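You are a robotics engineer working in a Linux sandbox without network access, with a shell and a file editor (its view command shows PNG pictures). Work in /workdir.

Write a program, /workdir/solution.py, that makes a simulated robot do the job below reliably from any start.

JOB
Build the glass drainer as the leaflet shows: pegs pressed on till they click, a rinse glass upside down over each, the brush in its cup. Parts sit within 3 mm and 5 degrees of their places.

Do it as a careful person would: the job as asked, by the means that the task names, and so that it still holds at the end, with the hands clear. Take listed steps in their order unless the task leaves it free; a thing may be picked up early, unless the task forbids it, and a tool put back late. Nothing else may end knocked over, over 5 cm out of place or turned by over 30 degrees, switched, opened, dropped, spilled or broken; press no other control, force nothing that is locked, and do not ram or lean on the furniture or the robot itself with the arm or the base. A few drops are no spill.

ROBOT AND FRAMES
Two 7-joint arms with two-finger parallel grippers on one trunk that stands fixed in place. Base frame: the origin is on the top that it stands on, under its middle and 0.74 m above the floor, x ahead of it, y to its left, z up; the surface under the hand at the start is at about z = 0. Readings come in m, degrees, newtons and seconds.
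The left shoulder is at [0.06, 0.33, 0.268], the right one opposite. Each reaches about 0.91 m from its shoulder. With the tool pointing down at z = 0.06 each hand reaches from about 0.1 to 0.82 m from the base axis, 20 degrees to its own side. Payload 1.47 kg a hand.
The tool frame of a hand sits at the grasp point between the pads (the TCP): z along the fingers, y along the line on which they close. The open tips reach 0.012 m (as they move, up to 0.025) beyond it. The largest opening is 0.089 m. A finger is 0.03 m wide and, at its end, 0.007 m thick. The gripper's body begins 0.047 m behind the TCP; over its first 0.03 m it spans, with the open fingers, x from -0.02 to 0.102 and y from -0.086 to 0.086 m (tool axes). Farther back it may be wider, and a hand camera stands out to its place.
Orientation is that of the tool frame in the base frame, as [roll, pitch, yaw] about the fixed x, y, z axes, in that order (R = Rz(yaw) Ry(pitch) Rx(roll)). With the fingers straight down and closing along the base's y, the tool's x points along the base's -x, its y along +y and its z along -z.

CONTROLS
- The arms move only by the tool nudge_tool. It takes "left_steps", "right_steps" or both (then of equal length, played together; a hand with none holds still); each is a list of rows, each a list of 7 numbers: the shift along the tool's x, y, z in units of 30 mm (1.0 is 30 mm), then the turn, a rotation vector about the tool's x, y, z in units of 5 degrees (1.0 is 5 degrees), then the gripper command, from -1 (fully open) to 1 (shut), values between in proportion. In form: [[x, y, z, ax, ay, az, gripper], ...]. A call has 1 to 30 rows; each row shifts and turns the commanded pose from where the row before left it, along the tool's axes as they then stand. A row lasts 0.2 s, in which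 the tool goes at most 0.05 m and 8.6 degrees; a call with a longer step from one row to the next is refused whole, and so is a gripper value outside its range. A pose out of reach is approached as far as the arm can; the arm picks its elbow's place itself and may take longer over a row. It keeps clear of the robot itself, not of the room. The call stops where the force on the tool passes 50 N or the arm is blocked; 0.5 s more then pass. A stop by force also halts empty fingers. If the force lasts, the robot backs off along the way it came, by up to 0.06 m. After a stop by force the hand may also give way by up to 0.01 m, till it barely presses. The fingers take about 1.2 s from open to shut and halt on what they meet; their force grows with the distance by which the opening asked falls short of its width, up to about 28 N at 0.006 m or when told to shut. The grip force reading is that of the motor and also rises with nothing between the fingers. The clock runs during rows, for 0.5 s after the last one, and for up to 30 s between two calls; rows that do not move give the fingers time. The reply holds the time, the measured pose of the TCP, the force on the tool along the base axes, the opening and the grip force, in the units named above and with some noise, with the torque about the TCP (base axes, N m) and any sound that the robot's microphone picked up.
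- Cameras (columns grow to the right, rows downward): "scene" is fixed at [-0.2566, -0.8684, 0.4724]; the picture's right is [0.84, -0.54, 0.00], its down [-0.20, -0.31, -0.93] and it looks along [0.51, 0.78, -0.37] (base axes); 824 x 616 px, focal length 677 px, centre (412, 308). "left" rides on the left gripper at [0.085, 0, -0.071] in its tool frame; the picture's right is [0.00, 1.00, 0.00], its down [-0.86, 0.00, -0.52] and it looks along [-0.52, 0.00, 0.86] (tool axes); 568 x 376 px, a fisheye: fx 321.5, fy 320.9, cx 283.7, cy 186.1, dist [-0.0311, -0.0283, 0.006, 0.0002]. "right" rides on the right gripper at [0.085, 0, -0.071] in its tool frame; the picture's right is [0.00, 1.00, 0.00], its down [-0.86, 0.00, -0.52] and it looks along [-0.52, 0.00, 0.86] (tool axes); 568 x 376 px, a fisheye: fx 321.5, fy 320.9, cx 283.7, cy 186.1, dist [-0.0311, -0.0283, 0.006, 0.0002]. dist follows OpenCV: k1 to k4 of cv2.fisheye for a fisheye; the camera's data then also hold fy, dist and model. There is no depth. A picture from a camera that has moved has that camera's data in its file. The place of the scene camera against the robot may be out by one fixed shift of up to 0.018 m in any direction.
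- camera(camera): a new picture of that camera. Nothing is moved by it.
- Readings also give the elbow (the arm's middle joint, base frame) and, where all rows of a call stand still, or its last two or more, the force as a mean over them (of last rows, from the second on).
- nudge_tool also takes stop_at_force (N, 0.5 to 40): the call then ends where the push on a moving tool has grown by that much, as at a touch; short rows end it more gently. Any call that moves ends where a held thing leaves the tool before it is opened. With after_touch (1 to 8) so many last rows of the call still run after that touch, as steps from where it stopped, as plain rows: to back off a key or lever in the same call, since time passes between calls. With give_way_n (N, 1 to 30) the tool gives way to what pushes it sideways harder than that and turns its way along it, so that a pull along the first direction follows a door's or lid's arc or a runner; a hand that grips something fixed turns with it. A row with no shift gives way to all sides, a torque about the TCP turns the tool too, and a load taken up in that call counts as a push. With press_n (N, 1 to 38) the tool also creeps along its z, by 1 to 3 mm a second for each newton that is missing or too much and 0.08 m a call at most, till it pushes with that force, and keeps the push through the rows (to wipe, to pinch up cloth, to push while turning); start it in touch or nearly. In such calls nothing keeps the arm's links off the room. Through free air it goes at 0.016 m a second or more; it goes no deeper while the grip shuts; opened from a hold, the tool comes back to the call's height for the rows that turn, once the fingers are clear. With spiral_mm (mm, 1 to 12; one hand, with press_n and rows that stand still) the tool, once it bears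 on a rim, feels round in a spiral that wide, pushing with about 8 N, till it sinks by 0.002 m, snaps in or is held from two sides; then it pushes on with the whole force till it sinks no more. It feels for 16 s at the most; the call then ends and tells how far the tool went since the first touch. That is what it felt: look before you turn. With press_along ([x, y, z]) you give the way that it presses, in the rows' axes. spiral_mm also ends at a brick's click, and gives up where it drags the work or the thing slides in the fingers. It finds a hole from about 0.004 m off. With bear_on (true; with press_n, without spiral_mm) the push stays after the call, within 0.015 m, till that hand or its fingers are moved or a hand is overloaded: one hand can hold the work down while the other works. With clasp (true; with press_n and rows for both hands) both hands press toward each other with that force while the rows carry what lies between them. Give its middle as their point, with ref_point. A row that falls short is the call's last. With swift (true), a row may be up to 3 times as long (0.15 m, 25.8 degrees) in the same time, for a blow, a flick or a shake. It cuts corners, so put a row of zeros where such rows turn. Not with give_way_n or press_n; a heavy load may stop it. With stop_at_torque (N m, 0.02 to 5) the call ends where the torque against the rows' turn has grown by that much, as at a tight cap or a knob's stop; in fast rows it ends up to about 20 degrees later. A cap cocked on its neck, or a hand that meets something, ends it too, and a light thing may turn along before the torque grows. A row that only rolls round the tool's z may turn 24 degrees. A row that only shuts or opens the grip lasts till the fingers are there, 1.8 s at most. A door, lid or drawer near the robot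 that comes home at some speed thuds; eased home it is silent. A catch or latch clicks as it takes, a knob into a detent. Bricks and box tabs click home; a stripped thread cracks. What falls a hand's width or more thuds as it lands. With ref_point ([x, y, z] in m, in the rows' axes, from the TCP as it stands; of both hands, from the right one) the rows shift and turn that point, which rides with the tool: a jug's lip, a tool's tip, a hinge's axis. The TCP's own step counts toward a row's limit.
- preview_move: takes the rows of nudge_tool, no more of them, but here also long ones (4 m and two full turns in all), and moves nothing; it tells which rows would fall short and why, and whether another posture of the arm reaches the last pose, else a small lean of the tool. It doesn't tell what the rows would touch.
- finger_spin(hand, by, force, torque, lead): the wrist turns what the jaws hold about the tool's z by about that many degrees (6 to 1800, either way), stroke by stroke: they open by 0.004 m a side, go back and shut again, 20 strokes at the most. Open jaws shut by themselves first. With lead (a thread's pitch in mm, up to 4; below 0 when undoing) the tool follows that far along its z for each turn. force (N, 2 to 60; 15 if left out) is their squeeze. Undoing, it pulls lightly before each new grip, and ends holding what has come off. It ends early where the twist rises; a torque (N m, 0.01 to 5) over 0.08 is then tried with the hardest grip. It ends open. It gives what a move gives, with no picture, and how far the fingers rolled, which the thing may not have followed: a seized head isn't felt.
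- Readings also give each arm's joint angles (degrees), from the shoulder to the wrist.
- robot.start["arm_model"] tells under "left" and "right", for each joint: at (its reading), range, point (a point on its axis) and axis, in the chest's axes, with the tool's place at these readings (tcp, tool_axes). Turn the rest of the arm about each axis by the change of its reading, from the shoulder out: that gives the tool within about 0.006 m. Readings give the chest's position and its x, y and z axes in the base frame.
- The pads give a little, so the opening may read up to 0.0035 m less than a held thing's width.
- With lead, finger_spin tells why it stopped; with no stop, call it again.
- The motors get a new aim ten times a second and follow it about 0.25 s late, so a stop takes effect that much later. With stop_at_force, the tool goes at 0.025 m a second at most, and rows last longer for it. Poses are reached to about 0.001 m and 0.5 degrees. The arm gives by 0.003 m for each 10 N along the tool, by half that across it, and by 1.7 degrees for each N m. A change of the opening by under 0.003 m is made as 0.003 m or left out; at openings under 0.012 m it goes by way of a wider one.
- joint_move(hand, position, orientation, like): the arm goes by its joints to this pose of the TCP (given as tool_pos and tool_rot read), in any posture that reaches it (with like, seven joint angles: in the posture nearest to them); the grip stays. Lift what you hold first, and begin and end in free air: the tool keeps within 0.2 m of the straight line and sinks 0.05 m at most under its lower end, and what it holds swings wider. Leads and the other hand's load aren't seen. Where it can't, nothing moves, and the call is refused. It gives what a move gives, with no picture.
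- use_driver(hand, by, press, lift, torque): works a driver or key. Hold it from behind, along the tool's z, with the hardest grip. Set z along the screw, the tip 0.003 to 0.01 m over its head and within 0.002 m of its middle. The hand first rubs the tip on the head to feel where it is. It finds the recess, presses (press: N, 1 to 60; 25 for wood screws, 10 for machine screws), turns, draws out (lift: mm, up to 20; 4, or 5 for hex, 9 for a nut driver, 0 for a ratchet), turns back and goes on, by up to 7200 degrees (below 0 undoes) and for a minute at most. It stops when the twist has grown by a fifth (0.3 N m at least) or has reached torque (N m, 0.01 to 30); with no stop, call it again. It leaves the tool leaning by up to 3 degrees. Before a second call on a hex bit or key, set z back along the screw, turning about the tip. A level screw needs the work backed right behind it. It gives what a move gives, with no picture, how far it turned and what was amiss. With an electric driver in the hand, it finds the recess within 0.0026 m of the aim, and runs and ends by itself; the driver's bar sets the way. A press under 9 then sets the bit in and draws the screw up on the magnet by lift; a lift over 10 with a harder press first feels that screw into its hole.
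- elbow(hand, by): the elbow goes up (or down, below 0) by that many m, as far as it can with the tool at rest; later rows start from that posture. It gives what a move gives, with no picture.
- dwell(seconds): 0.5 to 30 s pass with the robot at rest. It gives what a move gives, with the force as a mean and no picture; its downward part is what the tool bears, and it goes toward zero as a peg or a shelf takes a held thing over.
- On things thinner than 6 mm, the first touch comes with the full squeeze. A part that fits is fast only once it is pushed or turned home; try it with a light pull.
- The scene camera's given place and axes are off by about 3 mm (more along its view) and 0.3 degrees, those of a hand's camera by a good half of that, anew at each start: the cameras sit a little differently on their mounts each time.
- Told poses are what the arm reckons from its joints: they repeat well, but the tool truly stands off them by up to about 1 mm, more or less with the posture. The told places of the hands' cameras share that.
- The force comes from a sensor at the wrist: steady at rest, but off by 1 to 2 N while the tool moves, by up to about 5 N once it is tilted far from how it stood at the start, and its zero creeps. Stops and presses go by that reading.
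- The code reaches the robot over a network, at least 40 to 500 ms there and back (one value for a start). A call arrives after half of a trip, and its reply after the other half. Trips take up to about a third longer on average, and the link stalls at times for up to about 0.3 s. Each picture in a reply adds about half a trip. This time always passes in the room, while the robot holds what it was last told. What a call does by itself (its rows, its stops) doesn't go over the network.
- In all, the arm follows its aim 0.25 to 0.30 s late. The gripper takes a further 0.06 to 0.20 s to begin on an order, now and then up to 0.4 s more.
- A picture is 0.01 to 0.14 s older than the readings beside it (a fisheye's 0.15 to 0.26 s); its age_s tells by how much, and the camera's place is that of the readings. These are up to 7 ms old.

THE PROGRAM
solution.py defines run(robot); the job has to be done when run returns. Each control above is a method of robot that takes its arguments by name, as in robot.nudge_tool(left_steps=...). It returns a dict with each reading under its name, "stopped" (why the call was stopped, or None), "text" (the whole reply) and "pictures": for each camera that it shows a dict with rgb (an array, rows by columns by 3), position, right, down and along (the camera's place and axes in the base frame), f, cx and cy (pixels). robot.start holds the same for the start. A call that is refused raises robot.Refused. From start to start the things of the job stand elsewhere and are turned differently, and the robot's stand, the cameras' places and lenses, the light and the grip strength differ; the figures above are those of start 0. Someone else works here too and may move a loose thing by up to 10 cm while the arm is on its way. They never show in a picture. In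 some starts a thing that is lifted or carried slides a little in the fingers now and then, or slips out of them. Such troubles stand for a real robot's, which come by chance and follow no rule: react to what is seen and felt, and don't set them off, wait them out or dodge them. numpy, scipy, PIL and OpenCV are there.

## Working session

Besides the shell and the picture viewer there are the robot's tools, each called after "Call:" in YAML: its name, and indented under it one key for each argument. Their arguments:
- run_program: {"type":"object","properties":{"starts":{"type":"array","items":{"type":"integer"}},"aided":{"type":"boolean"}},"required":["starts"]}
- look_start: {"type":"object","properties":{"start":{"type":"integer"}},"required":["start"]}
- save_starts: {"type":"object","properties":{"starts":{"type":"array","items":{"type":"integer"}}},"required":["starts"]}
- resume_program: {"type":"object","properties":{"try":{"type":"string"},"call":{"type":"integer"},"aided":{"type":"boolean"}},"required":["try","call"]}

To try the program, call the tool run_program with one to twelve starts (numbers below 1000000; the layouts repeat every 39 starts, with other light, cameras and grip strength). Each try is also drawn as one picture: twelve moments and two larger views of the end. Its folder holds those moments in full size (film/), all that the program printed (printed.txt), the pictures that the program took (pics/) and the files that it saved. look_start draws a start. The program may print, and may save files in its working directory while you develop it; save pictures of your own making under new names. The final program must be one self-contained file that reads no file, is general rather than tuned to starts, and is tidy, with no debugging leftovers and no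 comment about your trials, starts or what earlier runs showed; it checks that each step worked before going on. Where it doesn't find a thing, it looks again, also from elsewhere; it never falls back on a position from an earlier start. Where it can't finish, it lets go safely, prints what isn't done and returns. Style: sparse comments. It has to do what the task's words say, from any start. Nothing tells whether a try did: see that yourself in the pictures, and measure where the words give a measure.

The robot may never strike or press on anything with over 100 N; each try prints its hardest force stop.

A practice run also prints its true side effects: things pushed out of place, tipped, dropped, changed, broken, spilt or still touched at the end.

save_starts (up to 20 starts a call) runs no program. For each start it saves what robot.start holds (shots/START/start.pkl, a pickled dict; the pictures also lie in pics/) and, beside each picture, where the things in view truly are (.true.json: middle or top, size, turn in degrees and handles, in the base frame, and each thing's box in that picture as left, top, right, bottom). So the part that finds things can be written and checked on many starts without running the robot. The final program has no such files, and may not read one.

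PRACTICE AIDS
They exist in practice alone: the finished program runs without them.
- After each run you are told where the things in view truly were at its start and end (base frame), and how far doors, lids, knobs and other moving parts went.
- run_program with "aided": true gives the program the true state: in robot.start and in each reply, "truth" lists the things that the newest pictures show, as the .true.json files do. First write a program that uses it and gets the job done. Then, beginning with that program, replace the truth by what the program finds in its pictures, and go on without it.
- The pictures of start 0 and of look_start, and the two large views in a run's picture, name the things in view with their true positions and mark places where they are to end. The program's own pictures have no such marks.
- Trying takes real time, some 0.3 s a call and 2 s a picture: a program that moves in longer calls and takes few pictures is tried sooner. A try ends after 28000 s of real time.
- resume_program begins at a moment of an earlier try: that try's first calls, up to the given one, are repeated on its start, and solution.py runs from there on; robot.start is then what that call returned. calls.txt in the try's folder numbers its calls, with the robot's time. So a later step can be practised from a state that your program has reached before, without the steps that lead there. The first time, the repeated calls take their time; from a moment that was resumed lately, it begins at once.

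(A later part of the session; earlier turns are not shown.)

```bash
cd /workdir; ls -la src dev; wc -l src/*; cat src/10_math.py src/20_kin.py src/30_parts.py
```

```text
dev:
total 5200
drwxr-xr-x  2 agent agent    4096 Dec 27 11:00 .
drwxr-xr-x 10 agent agent    4096 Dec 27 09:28 ..
-rwxr-xr-x  1 agent agent     200 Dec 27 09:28 build.sh
-rw-r--r--  1 agent agent     939 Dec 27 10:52 bundle.py
-rw-r--r--  1 agent agent    1830 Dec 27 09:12 caps.py
-rw-r--r--  1 agent agent    3731 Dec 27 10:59 data.py
-rw-r--r--  1 agent agent    1472 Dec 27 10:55 det.py
-rw-r--r--  1 agent agent    1210 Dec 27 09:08 fk0.py
-rw-r--r--  1 agent agent    2536 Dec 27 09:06 geo.py
-rw-r--r--  1 agent agent    4548 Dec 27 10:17 hook_log.py
-rw-r--r--  1 agent agent    1155 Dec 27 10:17 hook_true.py
-rw-r--r--  1 agent agent    1466 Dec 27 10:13 hook_x.py
-rw-r--r--  1 agent agent    5973 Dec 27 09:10 k.py
-rw-r--r--  1 agent agent    2069 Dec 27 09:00 layouts.py
-rw-r--r--  1 agent agent    2230 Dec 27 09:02 mini.py
-rw-r--r--  1 agent agent     769 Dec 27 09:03 mont.py
-rw-r--r--  1 agent agent    2559 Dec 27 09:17 offline.py
-rw-r--r--  1 agent agent 5223941 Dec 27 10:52 res.pkl
-rw-r--r--  1 agent agent    1507 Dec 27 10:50 resid.py
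-rw-r--r--  1 agent agent    1012 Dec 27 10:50 resid2.py
-rw-r--r--  1 agent agent    1293 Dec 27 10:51 resid3.py
-rw-r--r--  1 agent agent     504 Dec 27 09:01 sheet.py
-rw-r--r--  1 agent agent    2530 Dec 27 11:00 single.py

src:
total 104
drwxr-xr-x  2 agent agent  4096 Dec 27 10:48 .
drwxr-xr-x 10 agent agent  4096 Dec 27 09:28 ..
-rw-r--r--  1 agent agent  2128 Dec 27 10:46 10_math.py
-rw-r--r--  1 agent agent  3841 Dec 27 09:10 20_kin.py
-rw-r--r--  1 agent agent  9210 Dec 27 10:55 30_parts.py
-rw-r--r--  1 agent agent  7037 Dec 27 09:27 40_space.py
-rw-r--r--  1 agent agent  6646 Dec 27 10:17 50_plan.py
-rw-r--r--  1 agent agent  9438 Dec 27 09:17 55_ways.py
-rw-r--r--  1 agent agent  9444 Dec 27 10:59 60_view.py
-rw-r--r--  1 agent agent  6564 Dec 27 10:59 65_body.py
-rw-r--r--  1 agent agent 14786 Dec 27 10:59 70_fit.py
-rw-r--r--  1 agent agent  2708 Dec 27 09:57 75_sight.py
-rw-r--r--  1 agent agent  5682 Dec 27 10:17 80_job.py
   91 src/10_math.py
   88 src/20_kin.py
  191 src/30_parts.py
  135 src/40_space.py
  140 src/50_plan.py
  178 src/55_ways.py
  196 src/60_view.py
  142 src/65_body.py
  276 src/70_fit.py
   64 src/75_sight.py
  131 src/80_job.py
 1632 total
import itertools

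import cv2
import numpy as np
from scipy.spatial import ConvexHull
from scipy.spatial.transform import Rotation

X, Y, Z = np.eye(3)
HANDS = ("left", "right")
rad, deg, norm = np.radians, np.degrees, np.linalg.norm


# ---------------------------------------------------------------- poses

def other(hand):
    return "right" if hand == "left" else "left"


def unit(v):
    return v / (norm(v, axis=-1, keepdims=True) + 1e-12)


def wrap(a):
    return (a + np.pi) % (2 * np.pi) - np.pi


def rot(axis, angle):
    """Rotation matrices about base axis 0, 1 or 2, for any array of angles."""
    c, s = np.cos(angle), np.sin(angle)
    i, j = (axis + 1) % 3, (axis + 2) % 3
    R = np.zeros(np.shape(angle) + (3, 3))
    R[..., axis, axis] = 1
    R[..., i, i] = R[..., j, j] = c
    R[..., i, j], R[..., j, i] = -s, s
    return R


def pose(p=(0, 0, 0), R=np.eye(3)):
    T = np.zeros(np.broadcast_shapes(np.shape(p)[:-1], np.shape(R)[:-2]) + (4, 4))
    T[..., :3, :3], T[..., :3, 3], T[..., 3, 3] = R, p, 1
    return T


def turn(axis, degrees):
    return pose(R=rot(axis, rad(degrees)))


def spin(rotvec):
    return pose(R=Rotation.from_rotvec(rotvec).as_matrix())


def inv(T):
    return np.linalg.inv(T)


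def apply(T, points):
    return np.asarray(points) @ T[:3, :3].T + T[:3, 3]


def rotvec(T):
    return Rotation.from_matrix(T[..., :3, :3]).as_rotvec()


def gap(A, B):
    """Distance and angle (degrees) between two poses."""
    return norm(A[:3, 3] - B[:3, 3]), deg(norm(rotvec(inv(A) @ B)))


def between(A, B, t):
    return pose(A[:3, 3] + t * (B[:3, 3] - A[:3, 3]), (A @ spin(t * rotvec(inv(A) @ B)))[:3, :3])


def heading(v):
    return deg(np.arctan2(v[1], v[0]))


def lean(T):
    """Degrees between a pose's z axis and the vertical."""
    return deg(np.arccos(np.clip(T[2, 2], -1, 1)))


def swing(a, b):
    """The least turn that takes direction a to direction b."""
    axis = np.cross(a, b)
    if norm(axis) < 1e-9:
        axis = np.cross(a, X if abs(a[0]) < 0.9 else Y)
    return spin(unit(axis) * np.arccos(np.clip(unit(a) @ unit(b), -1, 1)))


DOWN = turn(0, 180)


# ---------------------------------------------------------------- arm kinematics

SHOULDER = {"left": np.array([0.06, 0.33, 0.268]), "right": np.array([0.06, -0.33, 0.268])}
LINK_SHIFT = np.array([(0, 0, 0), (0, 0, 0), (0, -0.293, 0), (0.0525, 0, 0),
                       (0.0775, -0.3425, 0), (0, 0, 0), (0.076, 0.097, 0)])
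LINK_TWIST = rot(0, rad([0, -90, 90, 90, 90, 90, -90]))
TOOL_LENGTH = 0.1498
JOINT_SIGN = {"left": np.array([-1, 1, -1, -1, -1, 1, -1]), "right": np.array([1, 1, 1, -1, 1, 1, 1])}
JOINT_ZERO = np.array([0, 0, 0, 180, 0, 0, 0])
Q_MIN = rad([-175, -116, -175, -1, -175, -95, -175])
Q_MAX = rad([175, 118, 175, 157, 175, 178, 175])


def from_reading(hand, angles):
    return rad(JOINT_SIGN[hand] * np.array(angles) + JOINT_ZERO)


def to_reading(hand, q):
    return (deg(q) - JOINT_ZERO) * JOINT_SIGN[hand]


def link_poses(hand, q):
    """Poses (..., 7, 4, 4) of six links and the tool."""
    steps = pose(LINK_SHIFT, LINK_TWIST @ rot(2, q))
    steps[..., 0, :3, 3] = SHOULDER[hand]
    for i in range(1, 7):
        steps[..., i, :, :] = steps[..., i - 1, :, :] @ steps[..., i, :, :]
    steps[..., 6, :3, 3] += TOOL_LENGTH * steps[..., 6, :3, 2]
    return steps


def tool_pose(hand, q):
    return link_poses(hand, q)[..., 6, :, :]


def jacobian(links):
    axes, points = links[..., :3, 2], links[..., :3, 3]
    return np.concatenate([np.cross(axes, points[..., 6:, :] - points), axes], -1).swapaxes(-1, -2)


def postures(hand, T, step=4.0, margin=8.0):
    """All postures for the tool poses T (n, 4, 4), swept over the last joint: (pose index, joints)."""
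    q7 = rad(np.arange(-174, 175, step))
    R6 = T[:, None, :3, :3] @ (rot(2, -q7) @ LINK_TWIST[6].T)
    span = (T[:, :3, 3] - TOOL_LENGTH * T[:, :3, 2] - SHOULDER[hand])[:, None] - R6 @ LINK_SHIFT[6]
    up, out, drop, fore = 0.293, 0.0525, 0.0775, 0.3425
    a, b = 2 * (out * drop - up * fore), 2 * (out * fore + up * drop)
    cos = ((span ** 2).sum(-1) - up ** 2 - out ** 2 - drop ** 2 - fore ** 2) / np.hypot(a, b)
    q4 = np.arctan2(b, a) - np.arccos(np.clip(cos, -1, 1))
    side = drop + out * np.cos(q4) + up * np.sin(q4)
    along = fore + out * np.sin(q4) - up * np.cos(q4)
    local = np.einsum("nkij,nki->nkj", R6, span)
    n, k = np.nonzero((abs(cos) < 1) & (abs(local[..., 2]) < side))
    q4, side, along, local, R6, q7 = q4[n, k], side[n, k], along[n, k], local[n, k], R6[n, k], q7[k]
    found = []
    first = np.arcsin(local[:, 2] / side)
    for q5 in (first, wrap(np.pi - first)):
        q6 = wrap(np.arctan2(along, side * np.cos(q5)) - np.arctan2(local[:, 1], local[:, 0]))
        wrist = LINK_TWIST[3] @ rot(2, q4) @ LINK_TWIST[4] @ rot(2, q5) @ LINK_TWIST[5] @ rot(2, q6)
        R3 = R6 @ wrist.swapaxes(1, 2)
        q1, q3 = np.arctan2(R3[:, 1, 2], R3[:, 0, 2]), np.arctan2(R3[:, 2, 1], -R3[:, 2, 0])
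        q2 = np.arccos(np.clip(R3[:, 2, 2], -1, 1))
        found.append(np.stack([q1, q2, q3, q4, q5, q6, q7], 1))
        found.append(np.stack([wrap(q1 + np.pi), -q2, wrap(q3 + np.pi), q4, q5, q6, q7], 1))
    q, n = np.concatenate(found), np.tile(n, 4)
    keep = within_limits(q, margin)
    return n[keep], q[keep]


def within_limits(q, margin):
    return ((q > Q_MIN + rad(margin)) & (q < Q_MAX - rad(margin))).all(-1)


def follow(hand, q, T):
    """Postures (n, 7) near q that reach the poses T, and whether they do."""
    q = np.array(q)
    for _ in range(7):
        links = link_poses(hand, q)
        tool = links[:, 6]
        error = np.concatenate([T[..., :3, 3] - tool[:, :3, 3], rotvec(T @ inv(tool))], 1)
        if abs(error).max() < 2e-5:
            break
        J = jacobian(links)
        step = J.swapaxes(1, 2) @ np.linalg.solve(J @ J.swapaxes(1, 2) + 1e-5 * np.eye(6), error[..., None])
        q += np.clip(step[..., 0], -0.3, 0.3)
    return q, abs(error).max(1) < 3e-4


# ---------------------------------------------------------------- the kit (m; origins at the foot's middle)

BASE_TOP, PAN_FLOOR, PAN_X = 0.022, 0.0035, -0.022
PINS, PIN_TOP = (-0.092, -0.022, 0.048), 0.046
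CUP_X, CUP_TOP = 0.1125, 0.048
LEAFLET = pose([0, -0.02, 0.1325]) @ turn(0, 60)


def box(x, y, z0, z1, bevel=0.0):
    corners = np.array(list(itertools.product((-1, 1), repeat=3)))
    halves = np.array([x, y, (z1 - z0) / 2]) - bevel * (1 - np.eye(3))
    return np.unique((corners * halves[:, None]).reshape(-1, 3), axis=0) + (z0 + z1) / 2 * Z


def lathe(*profile, x=0.0):
    a = np.linspace(0, 2 * np.pi, 32, endpoint=False)
    return np.concatenate([np.stack([x + r * np.cos(a), r * np.sin(a), z + 0 * a], 1) for z, r in profile])


class Piece:
    """A convex piece of a thing as the cameras see it, or a hole in it."""

    def __init__(self, colour, points, hole=False):
        hull = ConvexHull(points)
        self.colour, self.points, self.hole = colour, points, hole
        self.centre = points.mean(0)
        self.radius = norm(points - self.centre, axis=1).max()
        self.planes = hull.equations
        face, corner = np.nonzero(hull.neighbors > np.arange(len(hull.neighbors))[:, None])
        self.faces = np.array([face, hull.neighbors[face, corner]])
        self.edges = points[[hull.simplices[face, (corner + i) % 3] for i in (1, 2)]]
        ends = np.cumsum(norm(self.edges[0] - self.edges[1], axis=1))
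        a, b = self.edges[:, np.searchsorted(ends, np.linspace(0, ends[-1], 32))]
        share = np.resize([0, 0.5, 1, 0.25, 0, 1, 0.75], (32, 1))
        self.inner = self.centre + 0.86 * (a + share * (b - a) - self.centre)

    def outline(self, eye, spacing):
        """Points of the outline seen from the eye, and the way out at each."""
        facing = self.planes[:, :3] @ eye + self.planes[:, 3] > 0
        a, b = self.edges[:, facing[self.faces[0]] != facing[self.faces[1]]]
        lengths = norm(np.cross(b - a, unit(a - eye)), axis=1)
        ends = np.cumsum(lengths)
        at = np.arange(0.5 * spacing, lengths.sum(), spacing)
        k = np.searchsorted(ends, at)
        points = b[k] + (a - b)[k] * ((ends[k] - at) / lengths[k])[:, None]
        out = unit(np.cross((b - a)[k], points - eye))
        return points, out * np.sign(((points - self.centre) * out).sum(1))[:, None] * (-1 if self.hole else 1)

    def met(self, eye, rays):
        """At what multiple of each ray from the eye the piece is met; infinite where it is missed."""
        at = np.full(len(rays), np.inf)
        near = norm(np.cross(unit(rays), self.centre - eye), axis=1) < self.radius
        slope = rays[near] @ self.planes[:, :3].T + 1e-12
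        t = -(self.planes[:, :3] @ eye + self.planes[:, 3]) / slope
        enter, leave = np.where(slope < 0, t, 0).max(1), np.where(slope > 0, t, np.inf).min(1)
        at[near] = np.where(enter < leave, enter, np.inf)
        return at


SHAPES = {
    "base": [Piece("cream", box(0.136, 0.0483, 0.003, BASE_TOP, 0.0012)),
             Piece("pale", lathe((BASE_TOP, 0.0175), (CUP_TOP, 0.0175), x=CUP_X))],
    "pan": [Piece("teal", box(0.108, 0.0422, 0, 0.017))]
           + [Piece("teal", lathe((0.0015, 0.0056), (0.002, 0.0056), x=x - PAN_X), hole=True) for x in PINS],
    "peg": [Piece("pale", lathe((0, 0.02), (0.003, 0.0202), (0.021, 0.009))),
            Piece("pale", lathe((0.021, 0.0089), (0.052, 0.0086), (0.055, 0.007), (0.056, 0.005)))],
    "glass": [Piece("green", lathe((0, 0.022), (0.002, 0.0238), (0.0723, 0.0284)))],
    "brush": [Piece("pale", lathe((0.072, 0.012), (0.078, 0.016), (0.112, 0.016), (0.120, 0.010))),
              Piece("tan", lathe((0, 0.011), (0.004, 0.0125), (0.062, 0.0128)))],
    "leaflet": [Piece("solid", apply(LEAFLET, box(0.21, 0.153, -0.002, 0.002))),
                Piece("solid", box(0.21, 0.096, 0, 0.003))],
}

# Solids that the arms keep off: pose, half sizes, and the radius added round the z axis.
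SOLIDS = {
    "base": [(pose([0, 0, 0.011]), (0.136, 0.048, 0.011), 0), (pose([CUP_X, 0, 0.03]), (0, 0, 0.018), 0.018),
             (pose([PAN_X, 0, 0.03]), (0.07, 0, 0.018), 0.005)],
    "pan": [(pose([0, 0, 0.0085]), (0.108, 0.042, 0.0085), 0)],
    "peg": [(pose([0, 0, 0.008]), (0, 0, 0.008), 0.0195), (pose([0, 0, 0.036]), (0, 0, 0.02), 0.009)],
    "glass": [(pose([0, 0, 0.015]), (0, 0, 0.015), 0.0255), (pose([0, 0, 0.051]), (0, 0, 0.021), 0.0285)],
    "brush": [(pose([0, 0, 0.06]), (0, 0, 0.06), 0.016)],
    "leaflet": [(LEAFLET, (0.212, 0.155, 0.005), 0), (pose([0, 0.05, 0.08]), (0.21, 0.05, 0.08), 0),
                (pose([0, 0, 0.002]), (0.21, 0.096, 0.002), 0)],
    "trunk": [(pose([0, 0, 0.045]), (0, 0, 0.045), 0.052), (pose([-0.015, 0, 0.105]), (0.1, 0.035, 0.02), 0),
              (pose([-0.127, 0, 0.6]) @ turn(1, -14.3), (0, 0, 0.52), 0.026)],
    "pedestal": [(pose([0, 0, 0.08]), (0, 0, 0.08), 0.049), (pose([0, 0, 0.005]), (0, 0, 0.005), 0.064),
                 (pose([-0.07, 0, 0.035]), (0.04, 0.028, 0.022), 0)],
}

# Balls (x, y, z, radius) that stand for a thing while it is carried.
BALLS = {
    "pan": np.array([(x, y, 0.0085, 0.013) for x in np.linspace(-0.099, 0.099, 7) for y in (-0.033, 0, 0.033)]),
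    "peg": np.array([(0, 0, 0.006, 0.02), (0, 0, 0.03, 0.011), (0, 0, 0.048, 0.011)]),
    "glass": np.array([(0, 0, 0.014, 0.027), (0, 0, 0.036, 0.028), (0, 0, 0.06, 0.031)]),
    "brush": np.array([(0, 0, z, 0.017) for z in np.linspace(0.008, 0.11, 6)]),
}
MIDDLE = {"base": 0.009, "pan": 0.0085, "peg": 0.028, "glass": 0.036, "brush": 0.06, "leaflet": 0.13}

# The ways in which a thing can rest on the bench, as its lean in degrees.
RESTS = {"base": (0,), "leaflet": (0,), "pan": (0,), "peg": (102.5, 0), "glass": (0, 180, 86), "brush": (0, 88)}

# Where the parts go, in the base's frame and in the leaflet's order.
SEATS = {
    "pan": [pose([PAN_X, 0, BASE_TOP])],
    "peg": [pose([x, 0, BASE_TOP + PAN_FLOOR]) for x in PINS],
    "glass": [pose([x, 0, BASE_TOP + PAN_FLOOR + 0.072]) @ DOWN for x in PINS],
    "brush": [pose([CUP_X, 0, BASE_TOP])],
}


def lowest(kind, T):
    return min((piece.points @ T[2, :3]).min() for piece in SHAPES[kind]) + T[2, 3]


def resting(kind, tilt, xy=(0, 0), yaw=0.0):
    """Pose of a thing that rests on the bench with its middle over xy."""
    T = turn(2, yaw) @ turn(1, tilt) @ pose([0, 0, -MIDDLE[kind]])
    return pose([xy[0], xy[1], -lowest(kind, T) if tilt else MIDDLE[kind]]) @ T


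class Thing:
    def __init__(self, kind, T):
        self.kind, self.T, self.seat = kind, T, None

    @property
    def middle(self):
        return apply(self.T, MIDDLE[self.kind] * Z)

    @property
    def rest(self):
        return min(RESTS[self.kind], key=lambda tilt: abs(tilt - lean(self.T)))


# ---------------------------------------------------------------- grips

FULL_OPENING = 0.089


def tip_reach(opening):
    """How far the fingertips stand beyond the TCP."""
    return np.sqrt(0.055 ** 2 - (opening / 2 - 0.009) ** 2) - 0.030


class Grip:
    """The tool's pose in a part's frame, the width held, the opening to come with and a cost."""

    def __init__(self, tips, width, opening, cost):
        self.T = tips @ pose(-tip_reach(width) * Z)
        self.width, self.opening, self.cost = width, opening, cost


def end_grips(at, facing, width, opening, tilts):
    """Grips along a round part's axis; a tilt above 0 lifts the hand camera."""
    return [Grip(pose(at * Z) @ facing @ turn(1, -t), width, opening, abs(t) / 20) for t in tilts]


def side_grips(kind, tilt, at, height, width, opening, tilts):
    """Grips across a lying part, the fingers' lowest corner at this height over the bench."""
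    T = resting(kind, tilt)
    found = []
    for t, yaw in itertools.product(tilts, (0, 180)):
        tips = turn(1, t) @ turn(2, yaw) @ DOWN
        tips[:3, 3] = apply(T, at * Z)[0] - 0.004 * np.sin(rad(t)), 0, height + 0.0145 * abs(np.sin(rad(t)))
        found.append(Grip(inv(T) @ tips, width, opening, abs(t) / 60))
    return found


def pan_grips():
    found = []
    for t, yaw in itertools.product((0, 15, -15, 30, -30), (0, 180)):
        lift = 0.0145 * abs(np.sin(rad(t)))
        facing = turn(2, yaw) @ DOWN @ turn(1, -t)
        for x in (0, -0.03, 0.03):
            cost = abs(t) / 15 + abs(x) * 40
            found.append(Grip(pose([x, 0, 0.002 + lift]) @ facing, 0.084, FULL_OPENING, cost))
    return found


GRIPS = {
    ("pan", 0): pan_grips(),
    ("peg", 0): end_grips(0.026, DOWN, 0.017, 0.045, (0,)) + end_grips(0.032, DOWN, 0.017, 0.045, (15, -15, 25)),
    ("peg", 102.5): side_grips("peg", 102.5, 0.042, 0.0015, 0.017, 0.04, (35, 25, 15, 0, -15, 45, 55)),
    ("glass", 0): end_grips(0.048, DOWN, 0.056, 0.08, (0,)) + end_grips(0.053, DOWN, 0.056, 0.08, (15, -15, 30, -30)),
    ("glass", 180): end_grips(0.028, np.eye(4), 0.05, 0.074, (0,))
                    + end_grips(0.023, np.eye(4), 0.05, 0.074, (15, -15, 25, -25)),
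    ("glass", 86): side_grips("glass", 86, 0.056, 0.014, 0.056, 0.08, (0, 20, -20)),
    ("brush", 0): end_grips(0.088, DOWN, 0.032, 0.06, (0,)) + end_grips(0.092, DOWN, 0.032, 0.06, (15, -15, 30, -30, 45)),
    ("brush", 88): side_grips("brush", 88, 0.04, 0.003, 0.026, 0.05, (0, 20, -20)),
}
```

```bash
cd /workdir; cat src/40_space.py src/50_plan.py
```

```text
# ---------------------------------------------------------------- the robot's shape and free space

# Capsules of the right arm (link, end, end, radius); the left arm is its mirror image.
CAPSULES = [
    (0, (0, 0, -0.08), (0, -0.012, 0), 0.051), (0, (0, 0.03, 0), (0, 0.03, 0), 0.05),
    (1, (0, 0, 0.075), (0, -0.11, 0.075), 0.051), (1, (0, -0.11, 0.035), (0, -0.11, 0), 0.049),
    (1, (0, -0.15, 0), (0, -0.19, 0), 0.048),
    (2, (0.017, 0.004, -0.067), (0.0525, 0.012, 0), 0.048), (2, (0.0525, -0.03, 0), (0.0525, -0.03, 0), 0.047),
    (3, (0, 0, 0.075), (0.0775, -0.07, 0.075), 0.047), (3, (0.0775, -0.07, 0.037), (0.0775, -0.07, 0), 0.046),
    (3, (0.0775, -0.105, 0), (0.0775, -0.175, 0), 0.044),
    (4, (0, 0, -0.135), (0, 0.06, -0.06), 0.04), (4, (0, 0.06, -0.03), (0, 0.06, 0), 0.039),
    (5, (0, 0, -0.02), (0, 0, 0.02), 0.041), (5, (0.04, 0, 0), (0.08, -0.004, 0), 0.042),
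    (5, (0.076, 0.04, 0), (0.076, 0.075, 0), 0.041),
]
PALM = np.array([(0, y, -0.07, 0.03) for y in (-0.03, 0, 0.03)]
                + [(0, y, z, r) for y in (-0.02, 0.02) for z, r in ((-0.1, 0.038), (-0.13, 0.041))]
                + [(0, y, -0.16, 0.015) for y in (-0.042, 0.042)]
                + [(-0.045, 0, z, 0.023) for z in (-0.094, -0.111)]
                + [(0.092, 0, -0.083, 0.023), (0.066, 0, -0.104, 0.013), (0.046, 0, -0.117, 0.013)])


def arm_balls(hand):
    links, balls = [], []
    for link, a, b, radius in CAPSULES:
        mirror = np.ones(3)
        mirror[1 + link % 2] = -1 if hand == "left" else 1
        for p in np.linspace(a, b, 1 + int(np.ceil(norm(np.subtract(a, b)) / 0.042))):
            links.append(link)
            balls.append([*(p * mirror), radius])
    return np.array(links), np.array(balls)


ARM_BALLS = {hand: arm_balls(hand) for hand in HANDS}


def hand_balls(opening):
    y, tip = opening / 2, tip_reach(opening)
    finger = [(x, y + 0.0035, tip - back, 0.0045) for x in (-0.011, 0, 0.011) for back in (0.0045, 0.016)]
    finger += [(x, y + 0.006, tip - 0.03, 0.007) for x in (-0.009, 0.009)]
    finger += [(0, y + 0.016, tip - 0.052, 0.016), (0, y + 0.03, tip - 0.064, 0.013),
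               (0, y / 2 + 0.04, tip / 2 - 0.079, 0.013)]
    return np.concatenate([PALM, finger, np.array(finger) * (1, -1, 1, 1)])


def move_balls(T, balls):
    """Balls (m, 4) placed by the poses T (n, 4, 4): (n, m, 4)."""
    centres = balls[:, :3] @ T[:, :3, :3].swapaxes(1, 2) + T[:, None, :3, 3]
    return np.concatenate([centres, np.broadcast_to(balls[:, 3:], centres.shape[:2] + (1,))], 2)


def link_balls(hand, links):
    index, balls = ARM_BALLS[hand]
    frames = links[:, index]
    centres = np.einsum("nmij,mj->nmi", frames[..., :3, :3], balls[:, :3]) + frames[..., :3, 3]
    return np.concatenate([centres, np.broadcast_to(balls[:, 3:], centres.shape[:2] + (1,))], 2)


def body_balls(hand, q, tool_balls):
    links = link_poses(hand, q)
    return np.concatenate([link_balls(hand, links), move_balls(links[:, 6], tool_balls)], 1)


def ball_gaps(a, b):
    """Gaps between each ball of a (..., m, 4) and each of b (..., k, 4)."""
    pa, pb = a[..., :3], b[..., :3]
    squares = (pa ** 2).sum(-1)[..., None] + (pb ** 2).sum(-1)[..., None, :] - 2 * pa @ pb.swapaxes(-1, -2)
    return np.sqrt(np.maximum(squares, 0)) - a[..., 3:] - b[..., None, :, 3]


class Solids:
    def __init__(self, things):
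        items = [(inv(thing.T @ T), half, radius) for thing in things for T, half, radius in SOLIDS[thing.kind]]
        self.rows = np.concatenate([T[:3] for T, _, _ in items]).astype(np.float32)
        self.half = np.array([half for _, half, _ in items], np.float32)
        self.radius = np.array([radius for _, _, radius in items], np.float32)

    def distance(self, points):
        local = points.astype(np.float32) @ self.rows[:, :3].T + self.rows[:, 3]
        out = abs(local.reshape(points.shape[:-1] + (-1, 3))) - self.half
        wide = np.hypot(np.maximum(out[..., 0], 0), np.maximum(out[..., 1], 0)) - self.radius
        return np.hypot(np.maximum(wide, 0), np.maximum(out[..., 2], 0)).min(-1)


FIXTURES = [Thing("trunk", np.eye(4))] + [Thing("pedestal", pose(SHOULDER[h] * (1, 1, 0))) for h in HANDS]
FIXTURE_BALLS = np.array([(*SHOULDER[h][:2], z, 0.055) for h in HANDS for z in (0.01, 0.05, 0.1, 0.15)]
                         + [(0, 0, z, 0.055) for z in (0.02, 0.06)]
                         + [(x, 0, 0.105, 0.04) for x in np.linspace(-0.1, 0.07, 5)]
                         + [(0.026 - 0.255 * z, 0, z, 0.028) for z in np.arange(0.14, 0.7, 0.03)])


class Space:
    """How much room one arm has, with a given opening and load, among the things and the other arm."""

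    def __init__(self, world, hand, opening, load=None, skip=(), neighbour=None):
        self.world, self.hand = world, hand
        self.fingers = hand_balls(opening)
        self.load = np.zeros((0, 4)) if load is None else load
        self.solids = Solids(FIXTURES + [t for t in world.things if t not in skip])
        if neighbour is None:
            neighbour = np.array([(*(SHOULDER[other(hand)] + z * Z), 0.06) for z in np.arange(-0.08, 0.25, 0.04)])
        self.neighbour = neighbour

    def gaps(self, balls):
        near = np.minimum(self.solids.distance(balls[..., :3]), self.world.beyond(balls[..., :3])) - balls[..., 3]
        return np.minimum(near, ball_gaps(balls, self.neighbour).min(-1))

    def hand_room(self, T):
        """Room round the hand alone; fingertips may come down to the bench."""
        balls = move_balls(T, self.fingers)
        over = balls[..., 2] - balls[..., 3] + np.where(balls[..., 3] < 0.005, 0.05, 0.002)
        return np.minimum(self.gaps(balls), over).min(1)

    def arm_room(self, links):
        """Room round the links, and between the hand and its own arm."""
        index = ARM_BALLS[self.hand][0]
        arm = link_balls(self.hand, links)
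        outer = arm[:, index >= 1]
        room = np.minimum(self.gaps(outer[:, 2:]).min(1), (outer[..., 2] - outer[..., 3]).min(1))
        tool = move_balls(links[:, 6], np.concatenate([self.fingers[self.fingers[:, 3] > 0.006], self.load]))
        room = np.minimum(room, ball_gaps(arm[:, index <= 3], tool).min((1, 2)))
        room = np.minimum(room, ball_gaps(arm[:, index == 4], tool).min((1, 2)) + 0.012)
        room = np.minimum(room, ball_gaps(arm[:, index <= 1], arm[:, index >= 4]).min((1, 2)))
        room = np.minimum(room, ball_gaps(arm[:, index == 0], arm[:, index == 3]).min((1, 2)))
        return np.minimum(room, ball_gaps(arm[:, index <= 1], self.neighbour).min((1, 2)))

    def room(self, q):
        """Room round everything that moves in free air; a load also has to stay over the bench."""
        links = link_poses(self.hand, q)
        balls = move_balls(links[:, 6], np.concatenate([self.fingers, self.load]))
        room = np.minimum(self.gaps(balls), balls[..., 2] - balls[..., 3]).min(1)
        if len(self.load):
            room = np.minimum(room, self.world.inside(balls[:, -1, :3]))
        return np.minimum(room, self.arm_room(links))


# ---------------------------------------------------------------- planning

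HAND_ROOM, ARM_ROOM, TRAVEL_ROOM, TRAVEL_HEIGHT = 0.005, 0.016, 0.026, 0.135
JOINT_PACE = np.array([1.0, 1.0, 0.8, 0.8, 0.5, 0.5, 0.25])


def strain(q):
    """Cost of postures: low for an elbow that is up, with all joints well inside their ranges."""
    edge = np.minimum(q - Q_MIN, Q_MAX - q)
    cost = (np.maximum(0, 1 - edge / rad(25)) ** 2).sum(-1) * 1.5
    cost += 0.5 * q[..., 2] ** 2 + 0.15 * q[..., 4] ** 2 + 0.6 * np.maximum(0, -q[..., 1] - 0.5) ** 2
    return cost + 1.5 * np.maximum(0, 1 - abs(q[..., 5]) / rad(30)) ** 2 + 1.0 * (q[..., 5] < 0)


def effort(a, b):
    return norm((a - b) * JOINT_PACE, axis=-1)


class Reach:
    """A tool pose, the hover pose from which a straight move gets there, and the postures at both."""

    def __init__(self, index, T, hover, q, q_hover, cost):
        self.index, self.T, self.hover, self.q, self.q_hover, self.cost = index, T, hover, q, q_hover, cost


def reaches(space, T, back, costs=0.0, near=None, count=1, step=4.0, each=1):
    """The best few ways to reach any of the tool poses T, each coming from T shifted by back."""
    back, costs = np.broadcast_to(back, (len(T), 3)), np.broadcast_to(costs, len(T))
    stages = (0.25, 0.5, 0.75, 1.0) if back.any() else ()
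    index = np.nonzero(norm(T[:, :3, 3] - 0.247 * T[:, :3, 2] - SHOULDER[space.hand], axis=1) < 0.735)[0]
    if not len(index):
        return []
    room = np.min([space.hand_room(pose(back[index] * s) @ T[index]) for s in (0, *stages)], 0)
    index, room = index[room > HAND_ROOM], room[room > HAND_ROOM]
    n, q = postures(space.hand, T[index], step)
    cost = costs[index[n]] + strain(q) + 2.5 * np.maximum(0, 1 - room[n] / 0.03) ** 2
    if near is not None:
        cost += 0.25 * effort(q, near)
    order = np.argsort(cost)
    order = order[cost[order] < cost.min(initial=0) + 9]
    found, used = [], np.zeros(len(T), int)
    while len(order) and len(found) < count:
        batch, order = order[:120], order[120:]
        room = space.arm_room(link_poses(space.hand, q[batch]))
        batch, room = batch[room > ARM_ROOM], room[room > ARM_ROOM]
        at, good, which = q[batch], np.ones(len(batch), bool), index[n[batch]]
        if not len(batch):
            continue
        for s in stages:
            after, reached = follow(space.hand, at, pose(back[which] * s) @ T[which])
            room = np.minimum(room, space.arm_room(link_poses(space.hand, after)))
            good &= reached & within_limits(after, 6) & (abs(after - at).max(1) < rad(16))
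            at = after
        good &= (room > ARM_ROOM) & (space.room(at) > 0.012)
        total = cost[batch] + 1.5 * np.maximum(0, 1 - room / 0.05) ** 2
        for i in np.argsort(total):
            k = which[i]
            if good[i] and used[k] < each:
                used[k] += 1
                found.append(Reach(k, T[k], pose(back[k]) @ T[k], q[batch[i]], at[i], total[i]))
        order = order[used[index[n[order]]] < each]
    return sorted(found, key=lambda r: r.cost)[:count]


def line(a, b):
    return np.linspace(a, b, 2 + int(effort(a, b) / 0.035))


def route(space, start, goal, rng):
    """Postures to pass on the way from start to goal, above the parts on the bench where it can; or None."""
    def height(q):
        balls = move_balls(tool_pose(space.hand, q), np.concatenate([space.fingers, space.load]))
        return (balls[..., 2] - balls[..., 3]).min(1)

    def free(a, b, floor=0.0):
        q = line(a, b)
        need = np.minimum(ends[0] - 0.002 + 0.08 * effort(q, start), ends[1] - 0.002 + 0.08 * effort(q, goal))
        need = np.minimum(need, TRAVEL_ROOM)
        parts = (np.s_[len(q) // 8::6], np.s_[:])
        return height(q).min() > floor and all((space.room(q[s]) > need[s]).all() for s in parts)

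    def raised(q):
        missing = TRAVEL_HEIGHT - height(q[None])[0]
        for lift in (missing + 0.03, missing, missing / 2) if missing > 0.01 else ():
            up, reached = follow(space.hand, q[None], pose(lift * Z)[None] @ tool_pose(space.hand, q))
            if reached[0] and within_limits(up[0], 6) and free(q, up[0]):
                return up[0]
        return q

    def shortened(path, floor):
        out, i = [] if a is start else [a], 0
        while i < len(path) - 1:
            i = next((j for j in range(len(path) - 1, i + 1, -1) if free(path[i], path[j], floor)), i + 1)
            out.append(path[i])
        return out if b is goal else out + [goal]

    ends = space.room(np.array([start, goal]))
    if gap(*tool_pose(space.hand, np.array([start, goal])))[0] < 0.1 and free(start, goal):
        return [goal]
    a, b = raised(start), raised(goal)
    floor = min(TRAVEL_HEIGHT, *height(np.array([a, b]))) - 0.015
    if free(a, b, floor):
        return shortened([a, b], floor)
    low, high = Q_MIN + rad(10), Q_MAX - rad(10)
    spread = np.linspace(0.1, 0.6, 400)[:, None] / np.sqrt(JOINT_PACE)
    vias = np.clip(a + (b - a) * rng.uniform(0.2, 0.8, (400, 1)) + rng.normal(size=(400, 7)) * spread, low, high)
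    vias = vias[space.room(vias) > TRAVEL_ROOM + 0.01]
    length = effort(vias, a) + effort(vias, b) + 2 * tool_pose(space.hand, vias)[:, 2, 3]
    for via in vias[np.argsort(length)[:60]]:
        if free(a, via, floor) and free(via, b, floor):
            return shortened([a, via, b], floor)
    trees = [([a], [None]), ([b], [None])]
    for i in range(900):
        aim = np.clip((a + b) / 2 + rng.normal(size=7) * (0.5 + i / 600) / np.sqrt(JOINT_PACE), low, high)
        for side, longest in ((i % 2, 0.5), (1 - i % 2, 9.0)):
            nodes, parents = trees[side]
            k = int(np.argmin(effort(np.array(nodes), aim)))
            aim = nodes[k] + (aim - nodes[k]) * min(1, longest / (effort(aim, nodes[k]) + 1e-9))
            if not free(nodes[k], aim, floor / 2):
                break
            nodes.append(aim)
            parents.append(k)
        else:
            halves = []
            for nodes, parents in trees:
                k, half = len(nodes) - 1, []
                while k is not None:
                    half.append(nodes[k])
                    k = parents[k]
                halves.append(half)
            return shortened(halves[0][::-1] + halves[1][1:], floor / 2)
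    return None


def legs(a, b):
    """A joint-space line cut into pieces short enough for joint_move to keep the posture."""
    longest = rad([40, 35, 45, 35, 45, 40, 90] if min(a[5], b[5]) > rad(10) else [16, 16, 20, 16, 24, 20, 40])
    count = max(1, int(np.ceil((abs(b - a) / longest).max())))
    return np.linspace(a, b, count + 1)[1:]
```

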